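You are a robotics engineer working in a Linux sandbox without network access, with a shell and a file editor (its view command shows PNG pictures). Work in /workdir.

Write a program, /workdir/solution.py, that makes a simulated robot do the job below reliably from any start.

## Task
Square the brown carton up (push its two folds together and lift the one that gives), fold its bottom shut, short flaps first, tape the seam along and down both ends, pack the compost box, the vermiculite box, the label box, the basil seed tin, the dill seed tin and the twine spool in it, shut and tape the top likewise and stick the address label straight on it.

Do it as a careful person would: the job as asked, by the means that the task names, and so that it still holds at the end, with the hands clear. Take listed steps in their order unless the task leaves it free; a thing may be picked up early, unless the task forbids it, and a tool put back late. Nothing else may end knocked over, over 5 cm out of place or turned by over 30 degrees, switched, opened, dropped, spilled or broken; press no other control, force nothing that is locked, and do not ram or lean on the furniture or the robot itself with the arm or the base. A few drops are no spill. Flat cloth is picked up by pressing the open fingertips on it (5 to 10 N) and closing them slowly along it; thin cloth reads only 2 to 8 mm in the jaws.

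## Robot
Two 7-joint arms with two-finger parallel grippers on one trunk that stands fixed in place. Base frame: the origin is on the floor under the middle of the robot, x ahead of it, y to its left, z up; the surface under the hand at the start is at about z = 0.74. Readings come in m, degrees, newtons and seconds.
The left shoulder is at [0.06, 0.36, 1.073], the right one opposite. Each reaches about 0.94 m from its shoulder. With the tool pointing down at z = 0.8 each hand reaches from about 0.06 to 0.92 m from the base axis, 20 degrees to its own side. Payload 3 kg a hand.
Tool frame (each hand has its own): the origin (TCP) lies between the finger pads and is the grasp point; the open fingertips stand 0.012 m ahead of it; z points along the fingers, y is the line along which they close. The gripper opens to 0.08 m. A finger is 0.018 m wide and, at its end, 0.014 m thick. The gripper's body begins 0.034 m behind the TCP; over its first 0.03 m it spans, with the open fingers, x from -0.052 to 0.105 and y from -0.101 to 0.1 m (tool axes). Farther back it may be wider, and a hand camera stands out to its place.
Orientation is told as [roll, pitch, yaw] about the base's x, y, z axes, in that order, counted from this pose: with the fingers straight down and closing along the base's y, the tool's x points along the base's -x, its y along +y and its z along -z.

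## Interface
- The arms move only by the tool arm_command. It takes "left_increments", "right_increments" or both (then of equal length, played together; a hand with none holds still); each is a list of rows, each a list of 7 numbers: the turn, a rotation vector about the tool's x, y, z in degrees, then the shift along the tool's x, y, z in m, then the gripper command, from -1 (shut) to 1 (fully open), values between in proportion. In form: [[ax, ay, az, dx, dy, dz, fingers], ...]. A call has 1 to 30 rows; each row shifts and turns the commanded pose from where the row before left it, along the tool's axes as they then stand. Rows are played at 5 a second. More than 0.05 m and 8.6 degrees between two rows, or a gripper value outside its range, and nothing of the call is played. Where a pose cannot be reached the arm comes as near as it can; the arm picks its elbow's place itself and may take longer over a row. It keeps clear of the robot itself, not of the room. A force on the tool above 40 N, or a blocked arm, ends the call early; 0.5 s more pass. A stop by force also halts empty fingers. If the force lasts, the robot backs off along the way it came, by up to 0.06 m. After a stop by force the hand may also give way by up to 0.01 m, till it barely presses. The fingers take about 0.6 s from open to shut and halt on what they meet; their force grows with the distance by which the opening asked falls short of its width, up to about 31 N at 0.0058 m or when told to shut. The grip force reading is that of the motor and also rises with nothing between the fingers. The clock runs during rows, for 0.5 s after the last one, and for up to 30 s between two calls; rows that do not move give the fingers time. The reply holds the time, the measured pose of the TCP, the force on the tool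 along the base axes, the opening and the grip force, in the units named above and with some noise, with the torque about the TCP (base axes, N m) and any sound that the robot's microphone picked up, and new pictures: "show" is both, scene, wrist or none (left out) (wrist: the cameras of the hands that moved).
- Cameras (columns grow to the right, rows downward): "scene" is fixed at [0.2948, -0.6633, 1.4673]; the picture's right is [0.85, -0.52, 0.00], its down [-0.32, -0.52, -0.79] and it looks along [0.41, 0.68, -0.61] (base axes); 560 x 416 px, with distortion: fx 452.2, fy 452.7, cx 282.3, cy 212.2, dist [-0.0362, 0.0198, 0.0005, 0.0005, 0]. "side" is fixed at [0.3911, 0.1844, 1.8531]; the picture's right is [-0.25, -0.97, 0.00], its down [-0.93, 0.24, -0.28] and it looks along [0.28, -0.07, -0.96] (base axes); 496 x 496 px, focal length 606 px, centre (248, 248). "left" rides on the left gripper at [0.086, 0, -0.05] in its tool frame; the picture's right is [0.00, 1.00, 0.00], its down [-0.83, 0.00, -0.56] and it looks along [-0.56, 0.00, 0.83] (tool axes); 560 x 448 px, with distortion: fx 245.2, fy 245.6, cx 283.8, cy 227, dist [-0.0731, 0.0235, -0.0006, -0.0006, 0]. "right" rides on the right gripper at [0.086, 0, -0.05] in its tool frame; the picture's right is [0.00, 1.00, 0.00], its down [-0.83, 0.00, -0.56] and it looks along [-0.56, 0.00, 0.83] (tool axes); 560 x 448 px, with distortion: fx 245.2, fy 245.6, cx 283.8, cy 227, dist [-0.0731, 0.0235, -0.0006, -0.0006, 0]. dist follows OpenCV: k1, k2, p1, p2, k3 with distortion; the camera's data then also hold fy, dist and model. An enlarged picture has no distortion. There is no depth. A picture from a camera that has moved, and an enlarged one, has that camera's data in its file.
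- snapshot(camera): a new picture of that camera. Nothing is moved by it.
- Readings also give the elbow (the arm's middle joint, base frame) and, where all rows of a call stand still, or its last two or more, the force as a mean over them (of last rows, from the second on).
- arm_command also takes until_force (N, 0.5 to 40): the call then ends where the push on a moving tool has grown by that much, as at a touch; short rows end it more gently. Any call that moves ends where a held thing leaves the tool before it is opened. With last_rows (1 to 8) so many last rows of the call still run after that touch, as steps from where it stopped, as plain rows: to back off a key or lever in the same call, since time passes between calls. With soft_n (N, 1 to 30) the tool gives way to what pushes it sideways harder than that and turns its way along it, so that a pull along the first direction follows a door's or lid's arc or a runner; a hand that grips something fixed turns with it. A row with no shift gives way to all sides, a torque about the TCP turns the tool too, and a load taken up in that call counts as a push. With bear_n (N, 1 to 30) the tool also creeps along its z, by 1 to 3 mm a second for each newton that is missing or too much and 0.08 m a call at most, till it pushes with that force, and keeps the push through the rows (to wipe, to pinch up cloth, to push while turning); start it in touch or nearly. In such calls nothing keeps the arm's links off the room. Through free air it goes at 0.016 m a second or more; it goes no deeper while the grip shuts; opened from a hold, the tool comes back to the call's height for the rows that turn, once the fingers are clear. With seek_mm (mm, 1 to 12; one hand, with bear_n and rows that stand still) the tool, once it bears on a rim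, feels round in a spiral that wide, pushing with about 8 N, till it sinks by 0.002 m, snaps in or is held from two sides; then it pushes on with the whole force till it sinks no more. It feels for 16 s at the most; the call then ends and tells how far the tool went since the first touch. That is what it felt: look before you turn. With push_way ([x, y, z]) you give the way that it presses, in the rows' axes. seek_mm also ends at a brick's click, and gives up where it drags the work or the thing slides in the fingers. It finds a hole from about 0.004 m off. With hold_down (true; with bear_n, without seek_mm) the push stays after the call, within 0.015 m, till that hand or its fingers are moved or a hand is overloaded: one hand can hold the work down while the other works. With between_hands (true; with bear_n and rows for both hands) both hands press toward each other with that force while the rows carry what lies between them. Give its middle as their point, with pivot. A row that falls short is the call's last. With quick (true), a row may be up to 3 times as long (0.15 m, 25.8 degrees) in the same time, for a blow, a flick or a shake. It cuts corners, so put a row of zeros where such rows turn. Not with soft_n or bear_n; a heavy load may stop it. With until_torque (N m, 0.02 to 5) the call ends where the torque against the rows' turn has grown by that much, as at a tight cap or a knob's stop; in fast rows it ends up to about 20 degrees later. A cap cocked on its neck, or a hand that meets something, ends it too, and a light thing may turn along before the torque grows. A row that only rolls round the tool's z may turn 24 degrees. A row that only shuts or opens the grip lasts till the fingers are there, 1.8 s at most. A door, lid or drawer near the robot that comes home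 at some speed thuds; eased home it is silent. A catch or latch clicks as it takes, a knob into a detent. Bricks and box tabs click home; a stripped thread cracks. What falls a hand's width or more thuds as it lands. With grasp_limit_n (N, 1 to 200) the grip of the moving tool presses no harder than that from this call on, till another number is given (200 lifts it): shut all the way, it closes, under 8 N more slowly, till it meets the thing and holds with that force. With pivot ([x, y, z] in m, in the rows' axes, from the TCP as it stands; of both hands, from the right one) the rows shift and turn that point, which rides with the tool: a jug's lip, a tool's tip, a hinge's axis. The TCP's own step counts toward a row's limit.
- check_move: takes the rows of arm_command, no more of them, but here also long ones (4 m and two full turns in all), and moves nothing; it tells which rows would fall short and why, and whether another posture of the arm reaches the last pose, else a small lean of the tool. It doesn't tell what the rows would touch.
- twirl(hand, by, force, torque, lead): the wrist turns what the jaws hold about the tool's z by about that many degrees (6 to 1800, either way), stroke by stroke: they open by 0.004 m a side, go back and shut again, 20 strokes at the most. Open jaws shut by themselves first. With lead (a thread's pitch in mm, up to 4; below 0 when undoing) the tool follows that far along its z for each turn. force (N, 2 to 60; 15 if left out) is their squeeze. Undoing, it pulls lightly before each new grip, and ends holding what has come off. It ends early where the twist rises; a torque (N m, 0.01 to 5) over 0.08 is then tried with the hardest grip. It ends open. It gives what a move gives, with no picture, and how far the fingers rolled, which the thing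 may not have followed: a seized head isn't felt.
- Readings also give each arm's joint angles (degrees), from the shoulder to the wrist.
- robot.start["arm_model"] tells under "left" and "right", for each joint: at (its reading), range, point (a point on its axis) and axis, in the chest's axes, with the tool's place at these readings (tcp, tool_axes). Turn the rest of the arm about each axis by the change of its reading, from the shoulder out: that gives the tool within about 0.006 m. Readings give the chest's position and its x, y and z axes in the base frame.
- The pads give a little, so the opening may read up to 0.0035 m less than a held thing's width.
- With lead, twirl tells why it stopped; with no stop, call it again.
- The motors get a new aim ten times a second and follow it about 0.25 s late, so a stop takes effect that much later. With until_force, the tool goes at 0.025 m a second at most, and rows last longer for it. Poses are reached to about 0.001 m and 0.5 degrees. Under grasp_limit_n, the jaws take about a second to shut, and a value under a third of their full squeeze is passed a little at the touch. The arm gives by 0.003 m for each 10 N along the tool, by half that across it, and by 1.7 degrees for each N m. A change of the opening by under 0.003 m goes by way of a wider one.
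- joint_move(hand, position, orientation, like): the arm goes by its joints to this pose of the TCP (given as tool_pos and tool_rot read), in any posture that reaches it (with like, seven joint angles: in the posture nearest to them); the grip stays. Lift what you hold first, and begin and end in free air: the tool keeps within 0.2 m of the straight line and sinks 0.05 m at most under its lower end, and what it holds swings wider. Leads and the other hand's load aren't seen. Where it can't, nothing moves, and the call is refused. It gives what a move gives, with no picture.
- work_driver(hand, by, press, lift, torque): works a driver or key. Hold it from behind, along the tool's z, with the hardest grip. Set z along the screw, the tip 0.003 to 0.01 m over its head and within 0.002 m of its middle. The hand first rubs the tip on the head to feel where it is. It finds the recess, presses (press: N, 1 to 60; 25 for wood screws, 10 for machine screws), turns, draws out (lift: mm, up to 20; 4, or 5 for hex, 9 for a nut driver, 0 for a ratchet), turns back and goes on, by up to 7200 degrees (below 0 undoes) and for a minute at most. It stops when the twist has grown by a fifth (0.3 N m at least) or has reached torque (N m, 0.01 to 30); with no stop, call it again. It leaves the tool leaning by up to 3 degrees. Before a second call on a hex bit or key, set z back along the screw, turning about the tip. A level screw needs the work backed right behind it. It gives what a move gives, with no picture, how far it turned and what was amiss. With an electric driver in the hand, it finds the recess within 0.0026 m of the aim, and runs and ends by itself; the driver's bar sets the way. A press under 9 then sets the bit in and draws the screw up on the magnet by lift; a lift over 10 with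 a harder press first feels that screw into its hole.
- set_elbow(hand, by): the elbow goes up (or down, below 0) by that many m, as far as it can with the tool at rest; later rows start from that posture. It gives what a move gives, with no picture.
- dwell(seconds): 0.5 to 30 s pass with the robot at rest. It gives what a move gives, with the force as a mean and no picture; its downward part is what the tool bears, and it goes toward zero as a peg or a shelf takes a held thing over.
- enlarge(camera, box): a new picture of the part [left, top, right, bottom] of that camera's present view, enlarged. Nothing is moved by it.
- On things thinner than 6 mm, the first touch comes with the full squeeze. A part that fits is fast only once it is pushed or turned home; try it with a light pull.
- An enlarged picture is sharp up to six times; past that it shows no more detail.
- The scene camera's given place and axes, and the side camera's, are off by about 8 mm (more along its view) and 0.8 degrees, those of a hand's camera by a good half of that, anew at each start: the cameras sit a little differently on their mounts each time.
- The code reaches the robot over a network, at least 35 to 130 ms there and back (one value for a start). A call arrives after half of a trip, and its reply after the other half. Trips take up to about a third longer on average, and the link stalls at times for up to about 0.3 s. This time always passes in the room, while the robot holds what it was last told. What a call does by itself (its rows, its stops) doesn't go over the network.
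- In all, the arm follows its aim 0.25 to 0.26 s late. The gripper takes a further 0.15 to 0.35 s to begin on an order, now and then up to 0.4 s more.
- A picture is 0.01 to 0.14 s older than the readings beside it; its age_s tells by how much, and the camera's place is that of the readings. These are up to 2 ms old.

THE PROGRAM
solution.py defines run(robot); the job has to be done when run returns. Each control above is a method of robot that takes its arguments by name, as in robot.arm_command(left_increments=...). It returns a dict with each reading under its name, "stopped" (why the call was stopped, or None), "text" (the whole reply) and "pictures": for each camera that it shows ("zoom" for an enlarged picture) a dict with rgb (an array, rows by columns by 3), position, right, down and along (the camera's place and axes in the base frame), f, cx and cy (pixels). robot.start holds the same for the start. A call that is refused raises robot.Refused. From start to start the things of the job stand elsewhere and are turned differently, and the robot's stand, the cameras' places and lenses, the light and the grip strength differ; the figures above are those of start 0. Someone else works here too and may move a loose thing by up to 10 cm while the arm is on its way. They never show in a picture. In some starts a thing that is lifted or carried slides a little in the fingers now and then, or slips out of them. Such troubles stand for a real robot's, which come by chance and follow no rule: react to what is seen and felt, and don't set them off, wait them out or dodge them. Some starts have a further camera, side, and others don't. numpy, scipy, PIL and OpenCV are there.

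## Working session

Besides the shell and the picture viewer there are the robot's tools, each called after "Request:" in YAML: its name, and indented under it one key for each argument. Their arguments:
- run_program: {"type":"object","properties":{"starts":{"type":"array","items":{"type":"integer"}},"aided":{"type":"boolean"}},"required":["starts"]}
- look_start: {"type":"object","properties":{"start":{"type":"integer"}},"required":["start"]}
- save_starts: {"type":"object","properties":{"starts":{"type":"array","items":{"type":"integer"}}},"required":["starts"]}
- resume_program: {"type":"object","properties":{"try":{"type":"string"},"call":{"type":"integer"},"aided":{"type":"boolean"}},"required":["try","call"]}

Start 0 reads:
t: 0.0
left_tool_pos: [0.474, 0.3208, 0.9934]
left_tool_rot: [0.0, 0.0, 0.0]
left_contact_force: [-0.8, -1.2, -0.7]
left_ft_torque: [-0.03, 0.0, -0.01]
left_finger_gap: 0.0802
left_gripper_force: 0.1
left_joint angles: [1.2, -16.5, 4.3, 149.1, 1.6, 47.4, 4.2]
left_elbow: [0.047, 0.3567, 1.3977]
right_tool_pos: [0.6166, -0.166, 1.0683]
right_tool_rot: [0.0, 0.0, 0.0]
right_contact_force: [1.0, -0.3, 0.0]
right_ft_torque: [0.03, 0.03, 0.04]
right_finger_gap: 0.0803
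right_gripper_force: 0.0
right_joint angles: [14.6, 7.3, 4.8, 109.7, -0.7, 63.0, 19.7]
right_elbow: [0.1762, -0.3254, 1.3748]
chest position: [-0.0001, -0.0001, 1.073]
chest axes: [[1.0, 0.0, 0.0], [0.0, 1.0, 0.0], [0.0, 0.0, 1.0]]
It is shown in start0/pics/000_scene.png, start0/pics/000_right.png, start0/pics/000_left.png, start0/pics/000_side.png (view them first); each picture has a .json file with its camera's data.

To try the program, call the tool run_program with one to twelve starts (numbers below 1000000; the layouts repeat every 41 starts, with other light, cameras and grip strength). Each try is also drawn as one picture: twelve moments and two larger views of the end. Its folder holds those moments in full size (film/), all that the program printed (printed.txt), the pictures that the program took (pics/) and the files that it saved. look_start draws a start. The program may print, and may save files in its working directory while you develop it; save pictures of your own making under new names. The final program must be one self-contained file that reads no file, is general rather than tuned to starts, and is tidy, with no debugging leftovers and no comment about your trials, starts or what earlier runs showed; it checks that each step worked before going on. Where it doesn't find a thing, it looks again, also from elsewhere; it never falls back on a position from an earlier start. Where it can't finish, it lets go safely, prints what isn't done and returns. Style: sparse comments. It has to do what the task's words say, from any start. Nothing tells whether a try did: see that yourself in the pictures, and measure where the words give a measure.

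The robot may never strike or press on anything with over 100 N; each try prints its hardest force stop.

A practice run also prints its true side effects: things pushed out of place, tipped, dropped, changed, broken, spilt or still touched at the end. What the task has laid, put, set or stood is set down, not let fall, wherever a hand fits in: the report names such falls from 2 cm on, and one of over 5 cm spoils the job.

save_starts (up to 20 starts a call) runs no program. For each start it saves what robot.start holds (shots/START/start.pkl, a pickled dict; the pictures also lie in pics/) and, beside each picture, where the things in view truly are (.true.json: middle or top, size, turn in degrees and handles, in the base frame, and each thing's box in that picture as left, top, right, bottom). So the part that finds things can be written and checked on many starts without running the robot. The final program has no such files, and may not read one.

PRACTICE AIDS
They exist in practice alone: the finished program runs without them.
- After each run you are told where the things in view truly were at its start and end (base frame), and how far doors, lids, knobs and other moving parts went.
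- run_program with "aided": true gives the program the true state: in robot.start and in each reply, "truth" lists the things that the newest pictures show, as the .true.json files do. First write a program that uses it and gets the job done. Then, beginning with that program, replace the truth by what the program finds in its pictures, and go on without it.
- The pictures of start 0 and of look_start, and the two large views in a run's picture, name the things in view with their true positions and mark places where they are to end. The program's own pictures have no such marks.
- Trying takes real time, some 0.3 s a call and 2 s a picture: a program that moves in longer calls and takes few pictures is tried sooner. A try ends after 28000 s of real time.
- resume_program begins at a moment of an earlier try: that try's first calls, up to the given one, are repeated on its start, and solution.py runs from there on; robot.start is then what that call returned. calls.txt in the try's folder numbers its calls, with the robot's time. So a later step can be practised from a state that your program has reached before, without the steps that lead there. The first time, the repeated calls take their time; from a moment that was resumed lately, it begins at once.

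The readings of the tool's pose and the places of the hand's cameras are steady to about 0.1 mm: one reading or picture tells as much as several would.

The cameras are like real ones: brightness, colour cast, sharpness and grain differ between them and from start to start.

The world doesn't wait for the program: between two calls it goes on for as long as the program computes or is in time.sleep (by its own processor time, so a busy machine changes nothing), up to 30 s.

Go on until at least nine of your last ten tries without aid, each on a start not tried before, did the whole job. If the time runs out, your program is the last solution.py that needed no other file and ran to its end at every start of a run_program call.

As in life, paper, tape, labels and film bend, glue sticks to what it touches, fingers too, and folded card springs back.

```bash
cd /workdir; ls -laR . | head -50; cat start0/pics/*.json; nproc; free -g; python3 -c "import cv2, scipy, numpy; print(cv2.__version__, scipy.__version__, numpy.__version__)"; python3 --version
```

```text
.:
total 16
drwxr-xr-x  4 agent agent 4096 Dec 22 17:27 .
drwxr-xr-x 22 root  root  4096 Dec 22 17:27 ..
drwxr-xr-x  2 agent agent 4096 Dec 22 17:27 pics
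drwxr-xr-x  3 agent agent 4096 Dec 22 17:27 start0

./pics:
total 8
drwxr-xr-x 2 agent agent 4096 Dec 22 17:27 .
drwxr-xr-x 4 agent agent 4096 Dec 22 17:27 ..

./start0:
total 12
drwxr-xr-x 3 agent agent 4096 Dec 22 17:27 .
drwxr-xr-x 4 agent agent 4096 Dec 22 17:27 ..
drwxr-xr-x 2 agent agent 4096 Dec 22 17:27 pics

./start0/pics:
total 1372
drwxr-xr-x 2 agent agent   4096 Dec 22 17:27 .
drwxr-xr-x 3 agent agent   4096 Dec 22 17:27 ..
-rw-r--r-- 1 agent agent    272 Jan  1  1970 000_left.json
-rw-r--r-- 1 agent agent 307279 Jan  1  1970 000_left.png
-rw-r--r-- 1 agent agent    272 Jan  1  1970 000_right.json
-rw-r--r-- 1 agent agent 324591 Jan  1  1970 000_right.png
-rw-r--r-- 1 agent agent    277 Jan  1  1970 000_scene.json
-rw-r--r-- 1 agent agent 362423 Jan  1  1970 000_scene.png
-rw-r--r-- 1 agent agent    199 Jan  1  1970 000_side.json
-rw-r--r-- 1 agent agent 374620 Jan  1  1970 000_side.png
{"position": [0.3887, 0.32, 1.0436], "right": [0.0007, 1.0, 0.0005], "down": [0.8271, -0.001, 0.5622], "along": [0.5622, 0.0001, -0.8271], "f": 245.2, "cx": 283.8, "cy": 227.0, "fy": 245.6, "dist": [-0.0731, 0.0235, -0.0006, -0.0006, 0], "model": "radial", "age_s": 0.032}{"position": [0.5303, -0.1652, 1.119], "right": [0.0005, 1.0, 0.0004], "down": [0.8268, -0.0006, 0.5624], "along": [0.5624, 0.0, -0.8268], "f": 245.2, "cx": 283.8, "cy": 227.0, "fy": 245.6, "dist": [-0.0731, 0.0235, -0.0006, -0.0006, 0], "model": "radial", "age_s": 0.026}{"position": [0.2948, -0.6633, 1.4673], "right": [0.8542, -0.5199, 0.0], "down": [-0.3175, -0.5217, -0.7919], "along": [0.4117, 0.6764, -0.6107], "f": 452.2, "cx": 282.3, "cy": 212.2, "fy": 452.7, "dist": [-0.0362, 0.0198, 0.0005, 0.0005, 0], "model": "radial", "age_s": 0.015}{"position": [0.3911, 0.1844, 1.8531], "right": [-0.2516, -0.9678, 0.0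], "down": [-0.9277, 0.2411, -0.2848], "along": [0.2757, -0.0717, -0.9586], "f": 606.3, "cx": 248.0, "cy": 248.0, "age_s": 0.041}2
               total        used        free      shared  buff/cache   available
Mem:               3           0           3           0           0           3
Swap:              0           0           0
4.12.0 1.16.1 2.3.5
Python 3.13.15
```

View /workdir/start0/pics/000_scene.png

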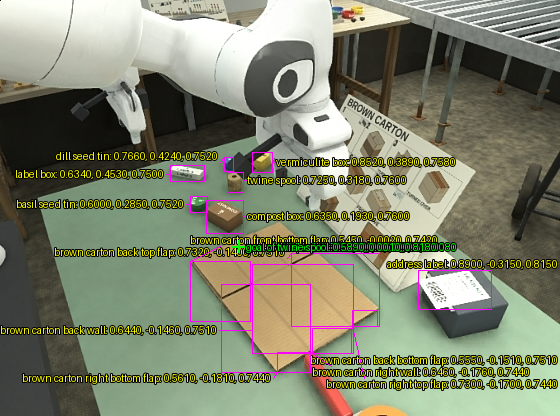

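View /workdir/start0/pics/000_right.png

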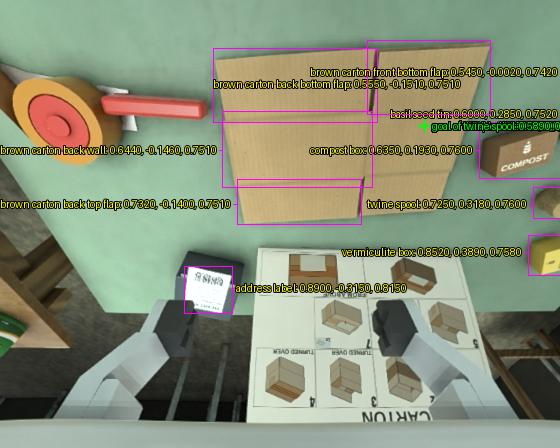

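View /workdir/start0/pics/000_left.png

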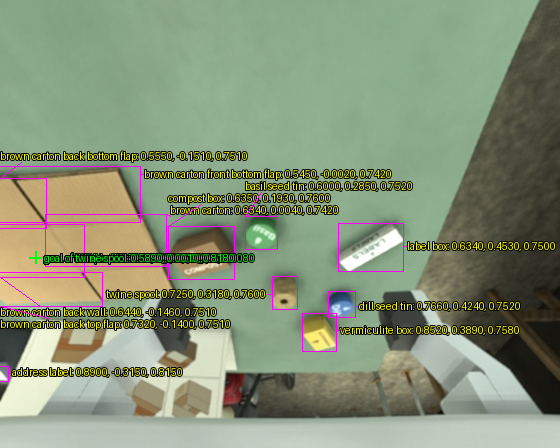

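View /workdir/start0/pics/000_side.png

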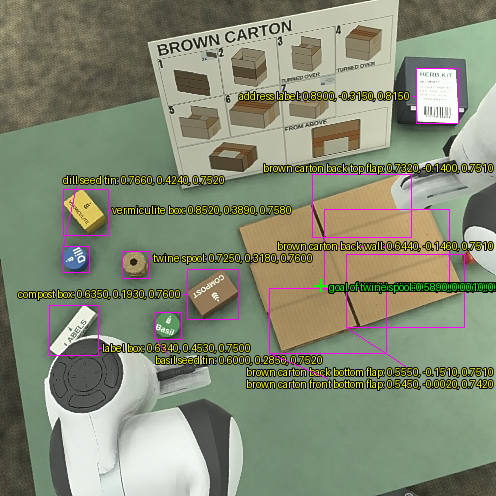

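Request:
save_starts:
  starts: [0,1,2,3,4,5,6,7,8,9,10,11,12,13,14,15,16,17,18,19]

```text
shots/0: start.pkl, pics/000_scene.true.json, pics/000_right.true.json, pics/000_left.true.json, pics/000_side.true.json
shots/1: start.pkl, pics/000_scene.true.json, pics/000_right.true.json, pics/000_left.true.json, pics/000_side.true.json
shots/2: start.pkl, pics/000_scene.true.json, pics/000_right.true.json, pics/000_left.true.json, pics/000_side.true.json
shots/3: start.pkl, pics/000_scene.true.json, pics/000_right.true.json, pics/000_left.true.json, pics/000_side.true.json
shots/4: start.pkl, pics/000_scene.true.json, pics/000_right.true.json, pics/000_left.true.json, pics/000_side.true.json
shots/5: start.pkl, pics/000_scene.true.json, pics/000_right.true.json, pics/000_left.true.json, pics/000_side.true.json
shots/6: start.pkl, pics/000_scene.true.json, pics/000_right.true.json, pics/000_left.true.json, pics/000_side.true.json
shots/7: start.pkl, pics/000_scene.true.json, pics/000_right.true.json, pics/000_left.true.json, pics/000_side.true.json
shots/8: start.pkl, pics/000_scene.true.json, pics/000_right.true.json, pics/000_left.true.json, pics/000_side.true.json
shots/9: start.pkl, pics/000_scene.true.json, pics/000_right.true.json, pics/000_left.true.json, pics/000_side.true.json
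shots/10: start.pkl, pics/000_scene.true.json, pics/000_right.true.json, pics/000_left.true.json, pics/000_side.true.json
shots/11: start.pkl, pics/000_scene.true.json, pics/000_right.true.json, pics/000_left.true.json, pics/000_side.true.json
shots/12: start.pkl, pics/000_scene.true.json, pics/000_right.true.json, pics/000_left.true.json, pics/000_side.true.json
shots/13: start.pkl, pics/000_scene.true.json, pics/000_right.true.json, pics/000_left.true.json, pics/000_side.true.json
shots/14: start.pkl, pics/000_scene.true.json, pics/000_right.true.json, pics/000_left.true.json, pics/000_side.true.json
shots/15: start.pkl, pics/000_scene.true.json, pics/000_right.true.json, pics/000_left.true.json, pics/000_side.true.json
shots/16: start.pkl, pics/000_scene.true.json, pics/000_right.true.json, pics/000_left.true.json, pics/000_side.true.json
shots/17: start.pkl, pics/000_scene.true.json, pics/000_right.true.json, pics/000_left.true.json, pics/000_side.true.json
shots/18: start.pkl, pics/000_scene.true.json, pics/000_right.true.json, pics/000_left.true.json, pics/000_side.true.json
shots/19: start.pkl, pics/000_scene.true.json, pics/000_right.true.json, pics/000_left.true.json, pics/000_side.true.json
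```

```bash
cd /workdir; ls -R shots/0; python3 -c "
import json,pickle
for c in ['scene','side']:
    d=json.load(open(f'shots/0/pics/000_{c}.true.json'))
    print(c)
    if isinstance(d,dict):
        for k,v in d.items():
            if isinstance(v,list):
                for x in v: print('  ',x)
            else: print(k,v)
    else:
        for x in d: print(x)
s=pickle.load(open('shots/0/start.pkl','rb'))
for k,v in s.items():
    if k!='pictures': print(k,v)
print({k:{a:(b if a!='rgb' else b.shape) for a,b in v.items()} for k,v in s['pictures'].items()})
"
```

```text
shots/0:
pics
start.pkl

shots/0/pics:
000_left.json
000_left.png
000_left.true.json
000_right.json
000_right.png
000_right.true.json
000_scene.json
000_scene.png
000_scene.true.json
000_side.json
000_side.png
000_side.true.json
scene
time_s 0.0
   {'name': 'brown carton', 'centre': [0.634, 0.004, 0.742], 'size': [0.21, 0.101, 0.004], 'yaw': -86.0, 'tilt': 0, 'foot_top_z': [0.74, 0.743]}
   {'name': 'compost box', 'centre': [0.635, 0.193, 0.76], 'size': [0.078, 0.052, 0.04], 'yaw': 109.0, 'tilt': 0, 'foot_top_z': [0.74, 0.78], 'box': [206, 200, 243, 233]}
   {'name': 'brown carton inside', 'top': [0.589, 0.001, 0.818], 'size': [0.198, 0.138], 'yaw': -86.0}
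   {'name': 'vermiculite box', 'centre': [0.852, 0.389, 0.758], 'size': [0.07, 0.045, 0.036], 'yaw': -154.0, 'tilt': 0, 'foot_top_z': [0.74, 0.776], 'box': [252, 152, 272, 172]}
   {'name': 'label box', 'centre': [0.634, 0.453, 0.75], 'size': [0.098, 0.028, 0.02], 'yaw': -50.0, 'tilt': 0, 'foot_top_z': [0.74, 0.76], 'box': [170, 165, 204, 181]}
   {'name': 'basil seed tin', 'centre': [0.6, 0.285, 0.752], 'size': [0.045, 0.045, 0.025], 'yaw': -125.0, 'tilt': 0, 'foot_top_z': [0.74, 0.765], 'box': [190, 196, 207, 212]}
   {'name': 'dill seed tin', 'centre': [0.766, 0.424, 0.752], 'size': [0.045, 0.045, 0.025], 'yaw': 13.0, 'tilt': 0, 'foot_top_z': [0.74, 0.765], 'box': [224, 157, 233, 171]}
   {'name': 'twine spool', 'centre': [0.725, 0.318, 0.76], 'size': [0.042, 0.042, 0.04], 'yaw': -132.0, 'tilt': 0, 'foot_top_z': [0.74, 0.78], 'box': [227, 172, 243, 192]}
   {'name': 'address label', 'centre': [0.89, -0.315, 0.815], 'size': [0.076, 0.114, 0.0], 'yaw': -108.0, 'tilt': 0, 'foot_top_z': [0.814, 0.816], 'box': [418, 270, 491, 309]}
   {'name': 'brown carton back wall', 'centre': [0.644, -0.146, 0.751], 'moves': 'turns', 'axis': [-1.0, -0.06, 0.0], 'pivot': [0.65, -0.25, 0.749], 'now': 178.0, 'shut_open': [90.0, 0.0], 'box': [252, 264, 353, 353]}
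   {'name': 'brown carton back bottom flap', 'centre': [0.555, -0.151, 0.751], 'handles': [[0.527, -0.187, 0.751]], 'moves': 'turns', 'axis': [0.06, -1.0, 0.0], 'pivot': [0.593, -0.149, 0.751], 'now': 0.0, 'shut_open': [90.0, 0.0], 'box': [221, 284, 310, 372]}
   {'name': 'brown carton right wall', 'centre': [0.646, -0.176, 0.744], 'moves': 'turns', 'axis': [-1.0, -0.06, 0.0], 'pivot': [0.641, -0.101, 0.743], 'now': 2.0, 'shut_open': [90.0, 0.0], 'box': [312, 328, 351, 353]}
   {'name': 'brown carton right bottom flap', 'centre': [0.561, -0.181, 0.744], 'handles': [[0.53, -0.159, 0.744]], 'moves': 'turns', 'axis': [-0.06, 1.0, -0.03], 'pivot': [0.599, -0.179, 0.744], 'now': -0.0, 'shut_open': [90.0, 0.0], 'box': [277, 352, 310, 372]}
   {'name': 'brown carton back top flap', 'centre': [0.732, -0.14, 0.751], 'handles': [[0.762, -0.138, 0.751]], 'moves': 'turns', 'axis': [-0.06, 1.0, 0.0], 'pivot': [0.694, -0.142, 0.751], 'now': 0.0, 'shut_open': [90.0, 0.0], 'box': [291, 253, 379, 326]}
   {'name': 'brown carton right top flap', 'centre': [0.73, -0.17, 0.744], 'handles': [[0.76, -0.168, 0.744]], 'moves': 'turns', 'axis': [0.06, -1.0, 0.03], 'pivot': [0.692, -0.173, 0.744], 'now': -0.0, 'shut_open': [90.0, 0.0], 'box': [352, 310, 377, 326]}
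   {'name': 'brown carton front bottom flap', 'centre': [0.545, -0.002, 0.742], 'handles': [[0.513, 0.03, 0.742]], 'moves': 'turns', 'axis': [-0.06, 1.0, 0.0], 'pivot': [0.583, 0.001, 0.742], 'now': 0.0, 'shut_open': [90.0, 0.0], 'box': [190, 261, 250, 321]}
side
time_s 0.0
   {'name': 'brown carton', 'centre': [0.634, 0.004, 0.742], 'size': [0.21, 0.101, 0.004], 'yaw': -86.0, 'tilt': 0, 'foot_top_z': [0.74, 0.743]}
   {'name': 'compost box', 'centre': [0.635, 0.193, 0.76], 'size': [0.078, 0.052, 0.04], 'yaw': 109.0, 'tilt': 0, 'foot_top_z': [0.74, 0.78], 'box': [187, 269, 238, 319]}
   {'name': 'brown carton inside', 'top': [0.589, 0.001, 0.818], 'size': [0.198, 0.138], 'yaw': -86.0}
   {'name': 'vermiculite box', 'centre': [0.852, 0.389, 0.758], 'size': [0.07, 0.045, 0.036], 'yaw': -154.0, 'tilt': 0, 'foot_top_z': [0.74, 0.776], 'box': [63, 189, 108, 235]}
   {'name': 'label box', 'centre': [0.634, 0.453, 0.75], 'size': [0.098, 0.028, 0.02], 'yaw': -50.0, 'tilt': 0, 'foot_top_z': [0.74, 0.76], 'box': [49, 305, 98, 355]}
   {'name': 'basil seed tin', 'centre': [0.6, 0.285, 0.752], 'size': [0.045, 0.045, 0.025], 'yaw': -125.0, 'tilt': 0, 'foot_top_z': [0.74, 0.765], 'box': [155, 312, 181, 339]}
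   {'name': 'dill seed tin', 'centre': [0.766, 0.424, 0.752], 'size': [0.045, 0.045, 0.025], 'yaw': 13.0, 'tilt': 0, 'foot_top_z': [0.74, 0.765], 'box': [63, 246, 89, 272]}
   {'name': 'twine spool', 'centre': [0.725, 0.318, 0.76], 'size': [0.042, 0.042, 0.04], 'yaw': -132.0, 'tilt': 0, 'foot_top_z': [0.74, 0.78], 'box': [122, 251, 149, 278]}
   {'name': 'address label', 'centre': [0.89, -0.315, 0.815], 'size': [0.076, 0.114, 0.0], 'yaw': -108.0, 'tilt': 0, 'foot_top_z': [0.814, 0.816], 'box': [416, 68, 458, 123]}
   {'name': 'brown carton back wall', 'centre': [0.644, -0.146, 0.751], 'moves': 'turns', 'axis': [-1.0, -0.06, 0.0], 'pivot': [0.65, -0.25, 0.749], 'now': 178.0, 'shut_open': [90.0, 0.0], 'box': [324, 209, 449, 289]}
   {'name': 'brown carton back bottom flap', 'centre': [0.555, -0.151, 0.751], 'handles': [[0.527, -0.187, 0.751]], 'moves': 'turns', 'axis': [0.06, -1.0, 0.0], 'pivot': [0.593, -0.149, 0.751], 'now': 0.0, 'shut_open': [90.0, 0.0], 'box': [346, 254, 464, 327]}
   {'name': 'brown carton right wall', 'centre': [0.646, -0.176, 0.744], 'moves': 'turns', 'axis': [-1.0, -0.06, 0.0], 'pivot': [0.641, -0.101, 0.743], 'now': 2.0, 'shut_open': [90.0, 0.0]}
   {'name': 'brown carton right bottom flap', 'centre': [0.561, -0.181, 0.744], 'handles': [[0.53, -0.159, 0.744]], 'moves': 'turns', 'axis': [-0.06, 1.0, -0.03], 'pivot': [0.599, -0.179, 0.744], 'now': -0.0, 'shut_open': [90.0, 0.0]}
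   {'name': 'brown carton back top flap', 'centre': [0.732, -0.14, 0.751], 'handles': [[0.762, -0.138, 0.751]], 'moves': 'turns', 'axis': [-0.06, 1.0, 0.0], 'pivot': [0.694, -0.142, 0.751], 'now': 0.0, 'shut_open': [90.0, 0.0], 'box': [312, 174, 411, 237]}
   {'name': 'brown carton right top flap', 'centre': [0.73, -0.17, 0.744], 'handles': [[0.76, -0.168, 0.744]], 'moves': 'turns', 'axis': [0.06, -1.0, 0.03], 'pivot': [0.692, -0.173, 0.744], 'now': -0.0, 'shut_open': [90.0, 0.0]}
   {'name': 'brown carton front bottom flap', 'centre': [0.545, -0.002, 0.742], 'handles': [[0.513, 0.03, 0.742]], 'moves': 'turns', 'axis': [-0.06, 1.0, 0.0], 'pivot': [0.583, 0.001, 0.742], 'now': 0.0, 'shut_open': [90.0, 0.0], 'box': [269, 288, 386, 353]}
stopped None
text t: 0.0
left_tool_pos: [0.474, 0.3208, 0.9934]
left_tool_rot: [0.0, 0.0, 0.0]
left_contact_force: [-0.8, -1.2, -0.7]
left_ft_torque: [-0.03, 0.0, -0.01]
left_finger_gap: 0.0802
left_gripper_force: 0.1
left_joint angles: [1.2, -16.5, 4.3, 149.1, 1.6, 47.4, 4.2]
left_elbow: [0.047, 0.3567, 1.3977]
right_tool_pos: [0.6166, -0.166, 1.0683]
right_tool_rot: [0.0, 0.0, 0.0]
right_contact_force: [1.0, -0.3, 0.0]
right_ft_torque: [0.03, 0.03, 0.04]
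right_finger_gap: 0.0803
right_gripper_force: 0.0
right_joint angles: [14.6, 7.3, 4.8, 109.7, -0.7, 63.0, 19.7]
right_elbow: [0.1762, -0.3254, 1.3748]
chest position: [-0.0001, -0.0001, 1.073]
chest axes: [[1.0, 0.0, 0.0], [0.0, 1.0, 0.0], [0.0, 0.0, 1.0]]
t 0.0
left_tool_pos [0.474, 0.3208, 0.9934]
left_tool_rot [0.0, 0.0, 0.0]
left_contact_force [-0.8, -1.2, -0.7]
left_ft_torque [-0.03, 0.0, -0.01]
left_finger_gap 0.0802
left_gripper_force 0.1
left_joint angles [1.2, -16.5, 4.3, 149.1, 1.6, 47.4, 4.2]
left_elbow [0.047, 0.3567, 1.3977]
right_tool_pos [0.6166, -0.166, 1.0683]
right_tool_rot [0.0, 0.0, 0.0]
right_contact_force [1.0, -0.3, 0.0]
right_ft_torque [0.03, 0.03, 0.04]
right_finger_gap 0.0803
right_gripper_force 0.0
right_joint angles [14.6, 7.3, 4.8, 109.7, -0.7, 63.0, 19.7]
right_elbow [0.1762, -0.3254, 1.3748]
chest position [-0.0001, -0.0001, 1.073]
chest axes [[1.0, 0.0, 0.0], [0.0, 1.0, 0.0], [0.0, 0.0, 1.0]]
arm_model {'left': {'at': [1.19, -16.55, 4.25, 149.09, 1.64, 47.43, 4.15], 'range': [[-164.0, 164.0], [-99.0, 99.0], [-164.0, 164.0], [6.0, 174.0], [-164.0, 164.0], [-33.0, 179.0], [-209.0, 119.0]], 'point': [[0.06, 0.36, 0.0], [0.06, 0.36, 0.0], [-0.03, 0.3619, 0.3029], [0.0487, 0.3541, 0.3263], [0.3863, 0.3273, 0.1273], [0.3863, 0.3273, 0.1273], [0.474, 0.3209, 0.0203]], 'axis': [[0.0, 0.0, -1.0], [0.0207, 0.9998, 0.0], [0.2847, -0.0059, -0.9586], [0.0917, 0.9956, 0.0211], [-0.7345, 0.0533, 0.6765], [0.0724, 0.9974, 0.0], [0.0001, 0.0, 1.0]], 'slides': [False, False, False, False, False, False, False], 'tcp': [0.474, 0.3209, -0.0797], 'tool_axes': [[-1.0, -0.0001, 0.0001], [-0.0001, 1.0, 0.0], [-0.0001, 0.0, -1.0]]}, 'right': {'at': [14.63, 7.28, 4.79, 109.74, -0.68, 63.01, 19.69], 'range': [[-164.0, 164.0], [-99.0, 99.0], [-164.0, 164.0], [6.0, 174.0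], [-164.0, 164.0], [-33.0, 179.0], [-209.0, 119.0]], 'point': [[0.06, -0.36, 0.0], [0.06, -0.36, 0.0], [0.0987, -0.3499, 0.3135], [0.1759, -0.3226, 0.303], [0.5336, -0.1956, 0.2023], [0.5336, -0.1956, 0.2023], [0.6165, -0.166, 0.0953]], 'axis': [[0.0, 0.0, 1.0], [-0.2525, 0.9676, 0.0], [0.1225, 0.032, 0.9919], [-0.3318, 0.9433, 0.0106], [0.839, 0.3002, -0.4538], [-0.3369, 0.9415, 0.0001], [0.0, 0.0001, -1.0]], 'slides': [False, False, False, False, False, False, False], 'tcp': [0.6165, -0.166, -0.0047], 'tool_axes': [[-1.0, 0.0, 0.0], [0.0, 1.0, 0.0001], [0.0, 0.0001, -1.0]]}}
{'scene': {'position': array([ 0.2948, -0.6633,  1.4673]), 'right': array([ 0.8542, -0.5199,  0.    ]), 'down': array([-0.3175, -0.5217, -0.7919]), 'along': array([ 0.4117,  0.6764, -0.6107]), 'f': 452.2, 'cx': 282.3, 'cy': 212.2, 'fy': 452.7, 'dist': array([-0.0362,  0.0198,  0.0005,  0.0005,  0.    ]), 'model': 'radial', 'age_s': 0.015, 'rgb': (416, 560, 3)}, 'right': {'position': array([ 0.5303, -0.1652,  1.119 ]), 'right': array([5.e-04, 1.e+00, 4.e-04]), 'down': array([ 8.268e-01, -6.000e-04,  5.624e-01]), 'along': array([ 0.5624,  0.    , -0.8268]), 'f': 245.2, 'cx': 283.8, 'cy': 227.0, 'fy': 245.6, 'dist': array([-0.0731,  0.0235, -0.0006, -0.0006,  0.    ]), 'model': 'radial', 'age_s': 0.026, 'rgb': (448, 560, 3)}, 'left': {'position': array([0.3887, 0.32  , 1.0436]), 'right': array([7.e-04, 1.e+00, 5.e-04]), 'down': array([ 0.8271, -0.001 ,  0.5622]), 'along': array([ 5.622e-01,  1.000e-04, -8.271e-01]), 'f': 245.2, 'cx': 283.8, 'cy': 227.0, 'fy': 245.6, 'dist': array([-0.0731,  0.0235, -0.0006, -0.0006,  0.    ]), 'model': 'radial', 'age_s': 0.032, 'rgb': (448, 560, 3)}, 'side': {'position': array([0.3911, 0.1844, 1.8531]), 'right': array([-0.2516, -0.9678,  0.    ]), 'down': array([-0.9277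,  0.2411, -0.2848]), 'along': array([ 0.2757, -0.0717, -0.9586]), 'f': 606.3, 'cx': 248.0, 'cy': 248.0, 'age_s': 0.041, 'rgb': (496, 496, 3)}}
```

Request:
save_starts:
  starts: [20,21,22,23,24,25,26,27,28,29,30,31,32,33,34,35,36,37,38,39]

```text
shots/20: start.pkl, pics/000_scene.true.json, pics/000_right.true.json, pics/000_left.true.json, pics/000_side.true.json
shots/21: start.pkl, pics/000_scene.true.json, pics/000_right.true.json, pics/000_left.true.json, pics/000_side.true.json
shots/22: start.pkl, pics/000_scene.true.json, pics/000_right.true.json, pics/000_left.true.json, pics/000_side.true.json
shots/23: start.pkl, pics/000_scene.true.json, pics/000_right.true.json, pics/000_left.true.json, pics/000_side.true.json
shots/24: start.pkl, pics/000_scene.true.json, pics/000_right.true.json, pics/000_left.true.json, pics/000_side.true.json
shots/25: start.pkl, pics/000_scene.true.json, pics/000_right.true.json, pics/000_left.true.json, pics/000_side.true.json
shots/26: start.pkl, pics/000_scene.true.json, pics/000_right.true.json, pics/000_left.true.json, pics/000_side.true.json
shots/27: start.pkl, pics/000_scene.true.json, pics/000_right.true.json, pics/000_left.true.json, pics/000_side.true.json
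shots/28: start.pkl, pics/000_scene.true.json, pics/000_right.true.json, pics/000_left.true.json, pics/000_side.true.json
shots/29: start.pkl, pics/000_scene.true.json, pics/000_right.true.json, pics/000_left.true.json, pics/000_side.true.json
shots/30: start.pkl, pics/000_scene.true.json, pics/000_right.true.json, pics/000_left.true.json, pics/000_side.true.json
shots/31: start.pkl, pics/000_scene.true.json, pics/000_right.true.json, pics/000_left.true.json, pics/000_side.true.json
shots/32: start.pkl, pics/000_scene.true.json, pics/000_right.true.json, pics/000_left.true.json, pics/000_side.true.json
shots/33: start.pkl, pics/000_scene.true.json, pics/000_right.true.json, pics/000_left.true.json, pics/000_side.true.json
shots/34: start.pkl, pics/000_scene.true.json, pics/000_right.true.json, pics/000_left.true.json, pics/000_side.true.json
shots/35: start.pkl, pics/000_scene.true.json, pics/000_right.true.json, pics/000_left.true.json, pics/000_side.true.json
shots/36: start.pkl, pics/000_scene.true.json, pics/000_right.true.json, pics/000_left.true.json, pics/000_side.true.json
shots/37: start.pkl, pics/000_scene.true.json, pics/000_right.true.json, pics/000_left.true.json, pics/000_side.true.json
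shots/38: start.pkl, pics/000_scene.true.json, pics/000_right.true.json, pics/000_left.true.json, pics/000_side.true.json
shots/39: start.pkl, pics/000_scene.true.json, pics/000_right.true.json, pics/000_left.true.json, pics/000_side.true.json
```

```bash
cd /workdir; mkdir -p tools tmp; cat > tools/summ.py <<'E'
import json,pickle,glob,os,numpy as np
for s in range(40):
    T={}
    for f in glob.glob(f'shots/{s}/pics/*.true.json'):
        d=json.load(open(f))
        for k,v in d.items():
            if isinstance(v,list):
                for x in v: T[x['name']]=x
    st=pickle.load(open(f'shots/{s}/start.pkl','rb'))
    c=T['brown carton']; i=T.get('brown carton inside')
    l=T.get('address label')
    print(s,'side' if 'side' in st['pictures'] else '    ',c['centre'],c['size'],c['yaw'],'in',i['top'],i['size'],'lab',l and l['centre'],l and l['yaw'],l and l['size'], 'comp',T['compost box']['centre'][:2] if 'compost box' in T else None, len(T), st['chest position'])
    extra=[k for k in T if not k.startswith('brown') and k not in('compost box','vermiculite box','label box','basil seed tin','dill seed tin','twine spool','address label')]
    if extra: print('   extra',[T[k] for k in extra])
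E
python3 tools/summ.py
python3 -c "
from PIL import Image
import glob,os
ims=[Image.open(f'shots/{s}/pics/000_scene.png') for s in range(12)]
W,H=ims[0].size
o=Image.new('RGB',(W*3,H*4))
for i,m in enumerate(ims): o.paste(m,((i%3)*W,(i//3)*H))
o.save('tmp/a.png')
ims=[Image.open(f'shots/{s}/pics/000_side.png') for s in range(40) if os.path.exists(f'shots/{s}/pics/000_side.png')][:12]
W,H=ims[0].size
o=Image.new('RGB',(W*4,H*3))
for i,m in enumerate(ims): o.paste(m,((i%4)*W,(i//4)*H))
o.save('tmp/b.png')
"
```

```text
0 side [0.634, 0.004, 0.742] [0.21, 0.101, 0.004] -86.0 in [0.589, 0.001, 0.818] [0.198, 0.138] lab [0.89, -0.315, 0.815] -108.0 [0.076, 0.114, 0.0] comp [0.635, 0.193] 16 [-0.0001, -0.0001, 1.073]
1 side [0.693, 0.097, 0.742] [0.21, 0.101, 0.004] 92.0 in [0.738, 0.099, 0.818] [0.198, 0.138] lab [0.46, 0.454, 0.815] 110.0 [0.076, 0.114, 0.0] comp [0.8, -0.12] 16 [-0.0001, -0.0001, 1.073]
   extra [{'name': 'leaflet', 'centre': [0.392, 0.081, 0.873], 'size': [0.42, 0.193, 0.265], 'yaw': 92.0, 'tilt': 0, 'foot_top_z': [0.74, 1.005], 'box': [-10, -7, 406, 138]}, {'name': 'label feeder', 'centre': [0.436, 0.445, 0.777], 'size': [0.12, 0.118, 0.075], 'yaw': 110.0, 'tilt': 0, 'foot_top_z': [0.74, 0.815], 'box': [394, 11, 547, 161]}]Traceback (most recent call last):
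  File "/workdir/tools/summ.py", line 10, in <module>
    c=T['brown carton']; i=T.get('brown carton inside')
      ~^^^^^^^^^^^^^^^^
KeyError: 'brown carton'
```

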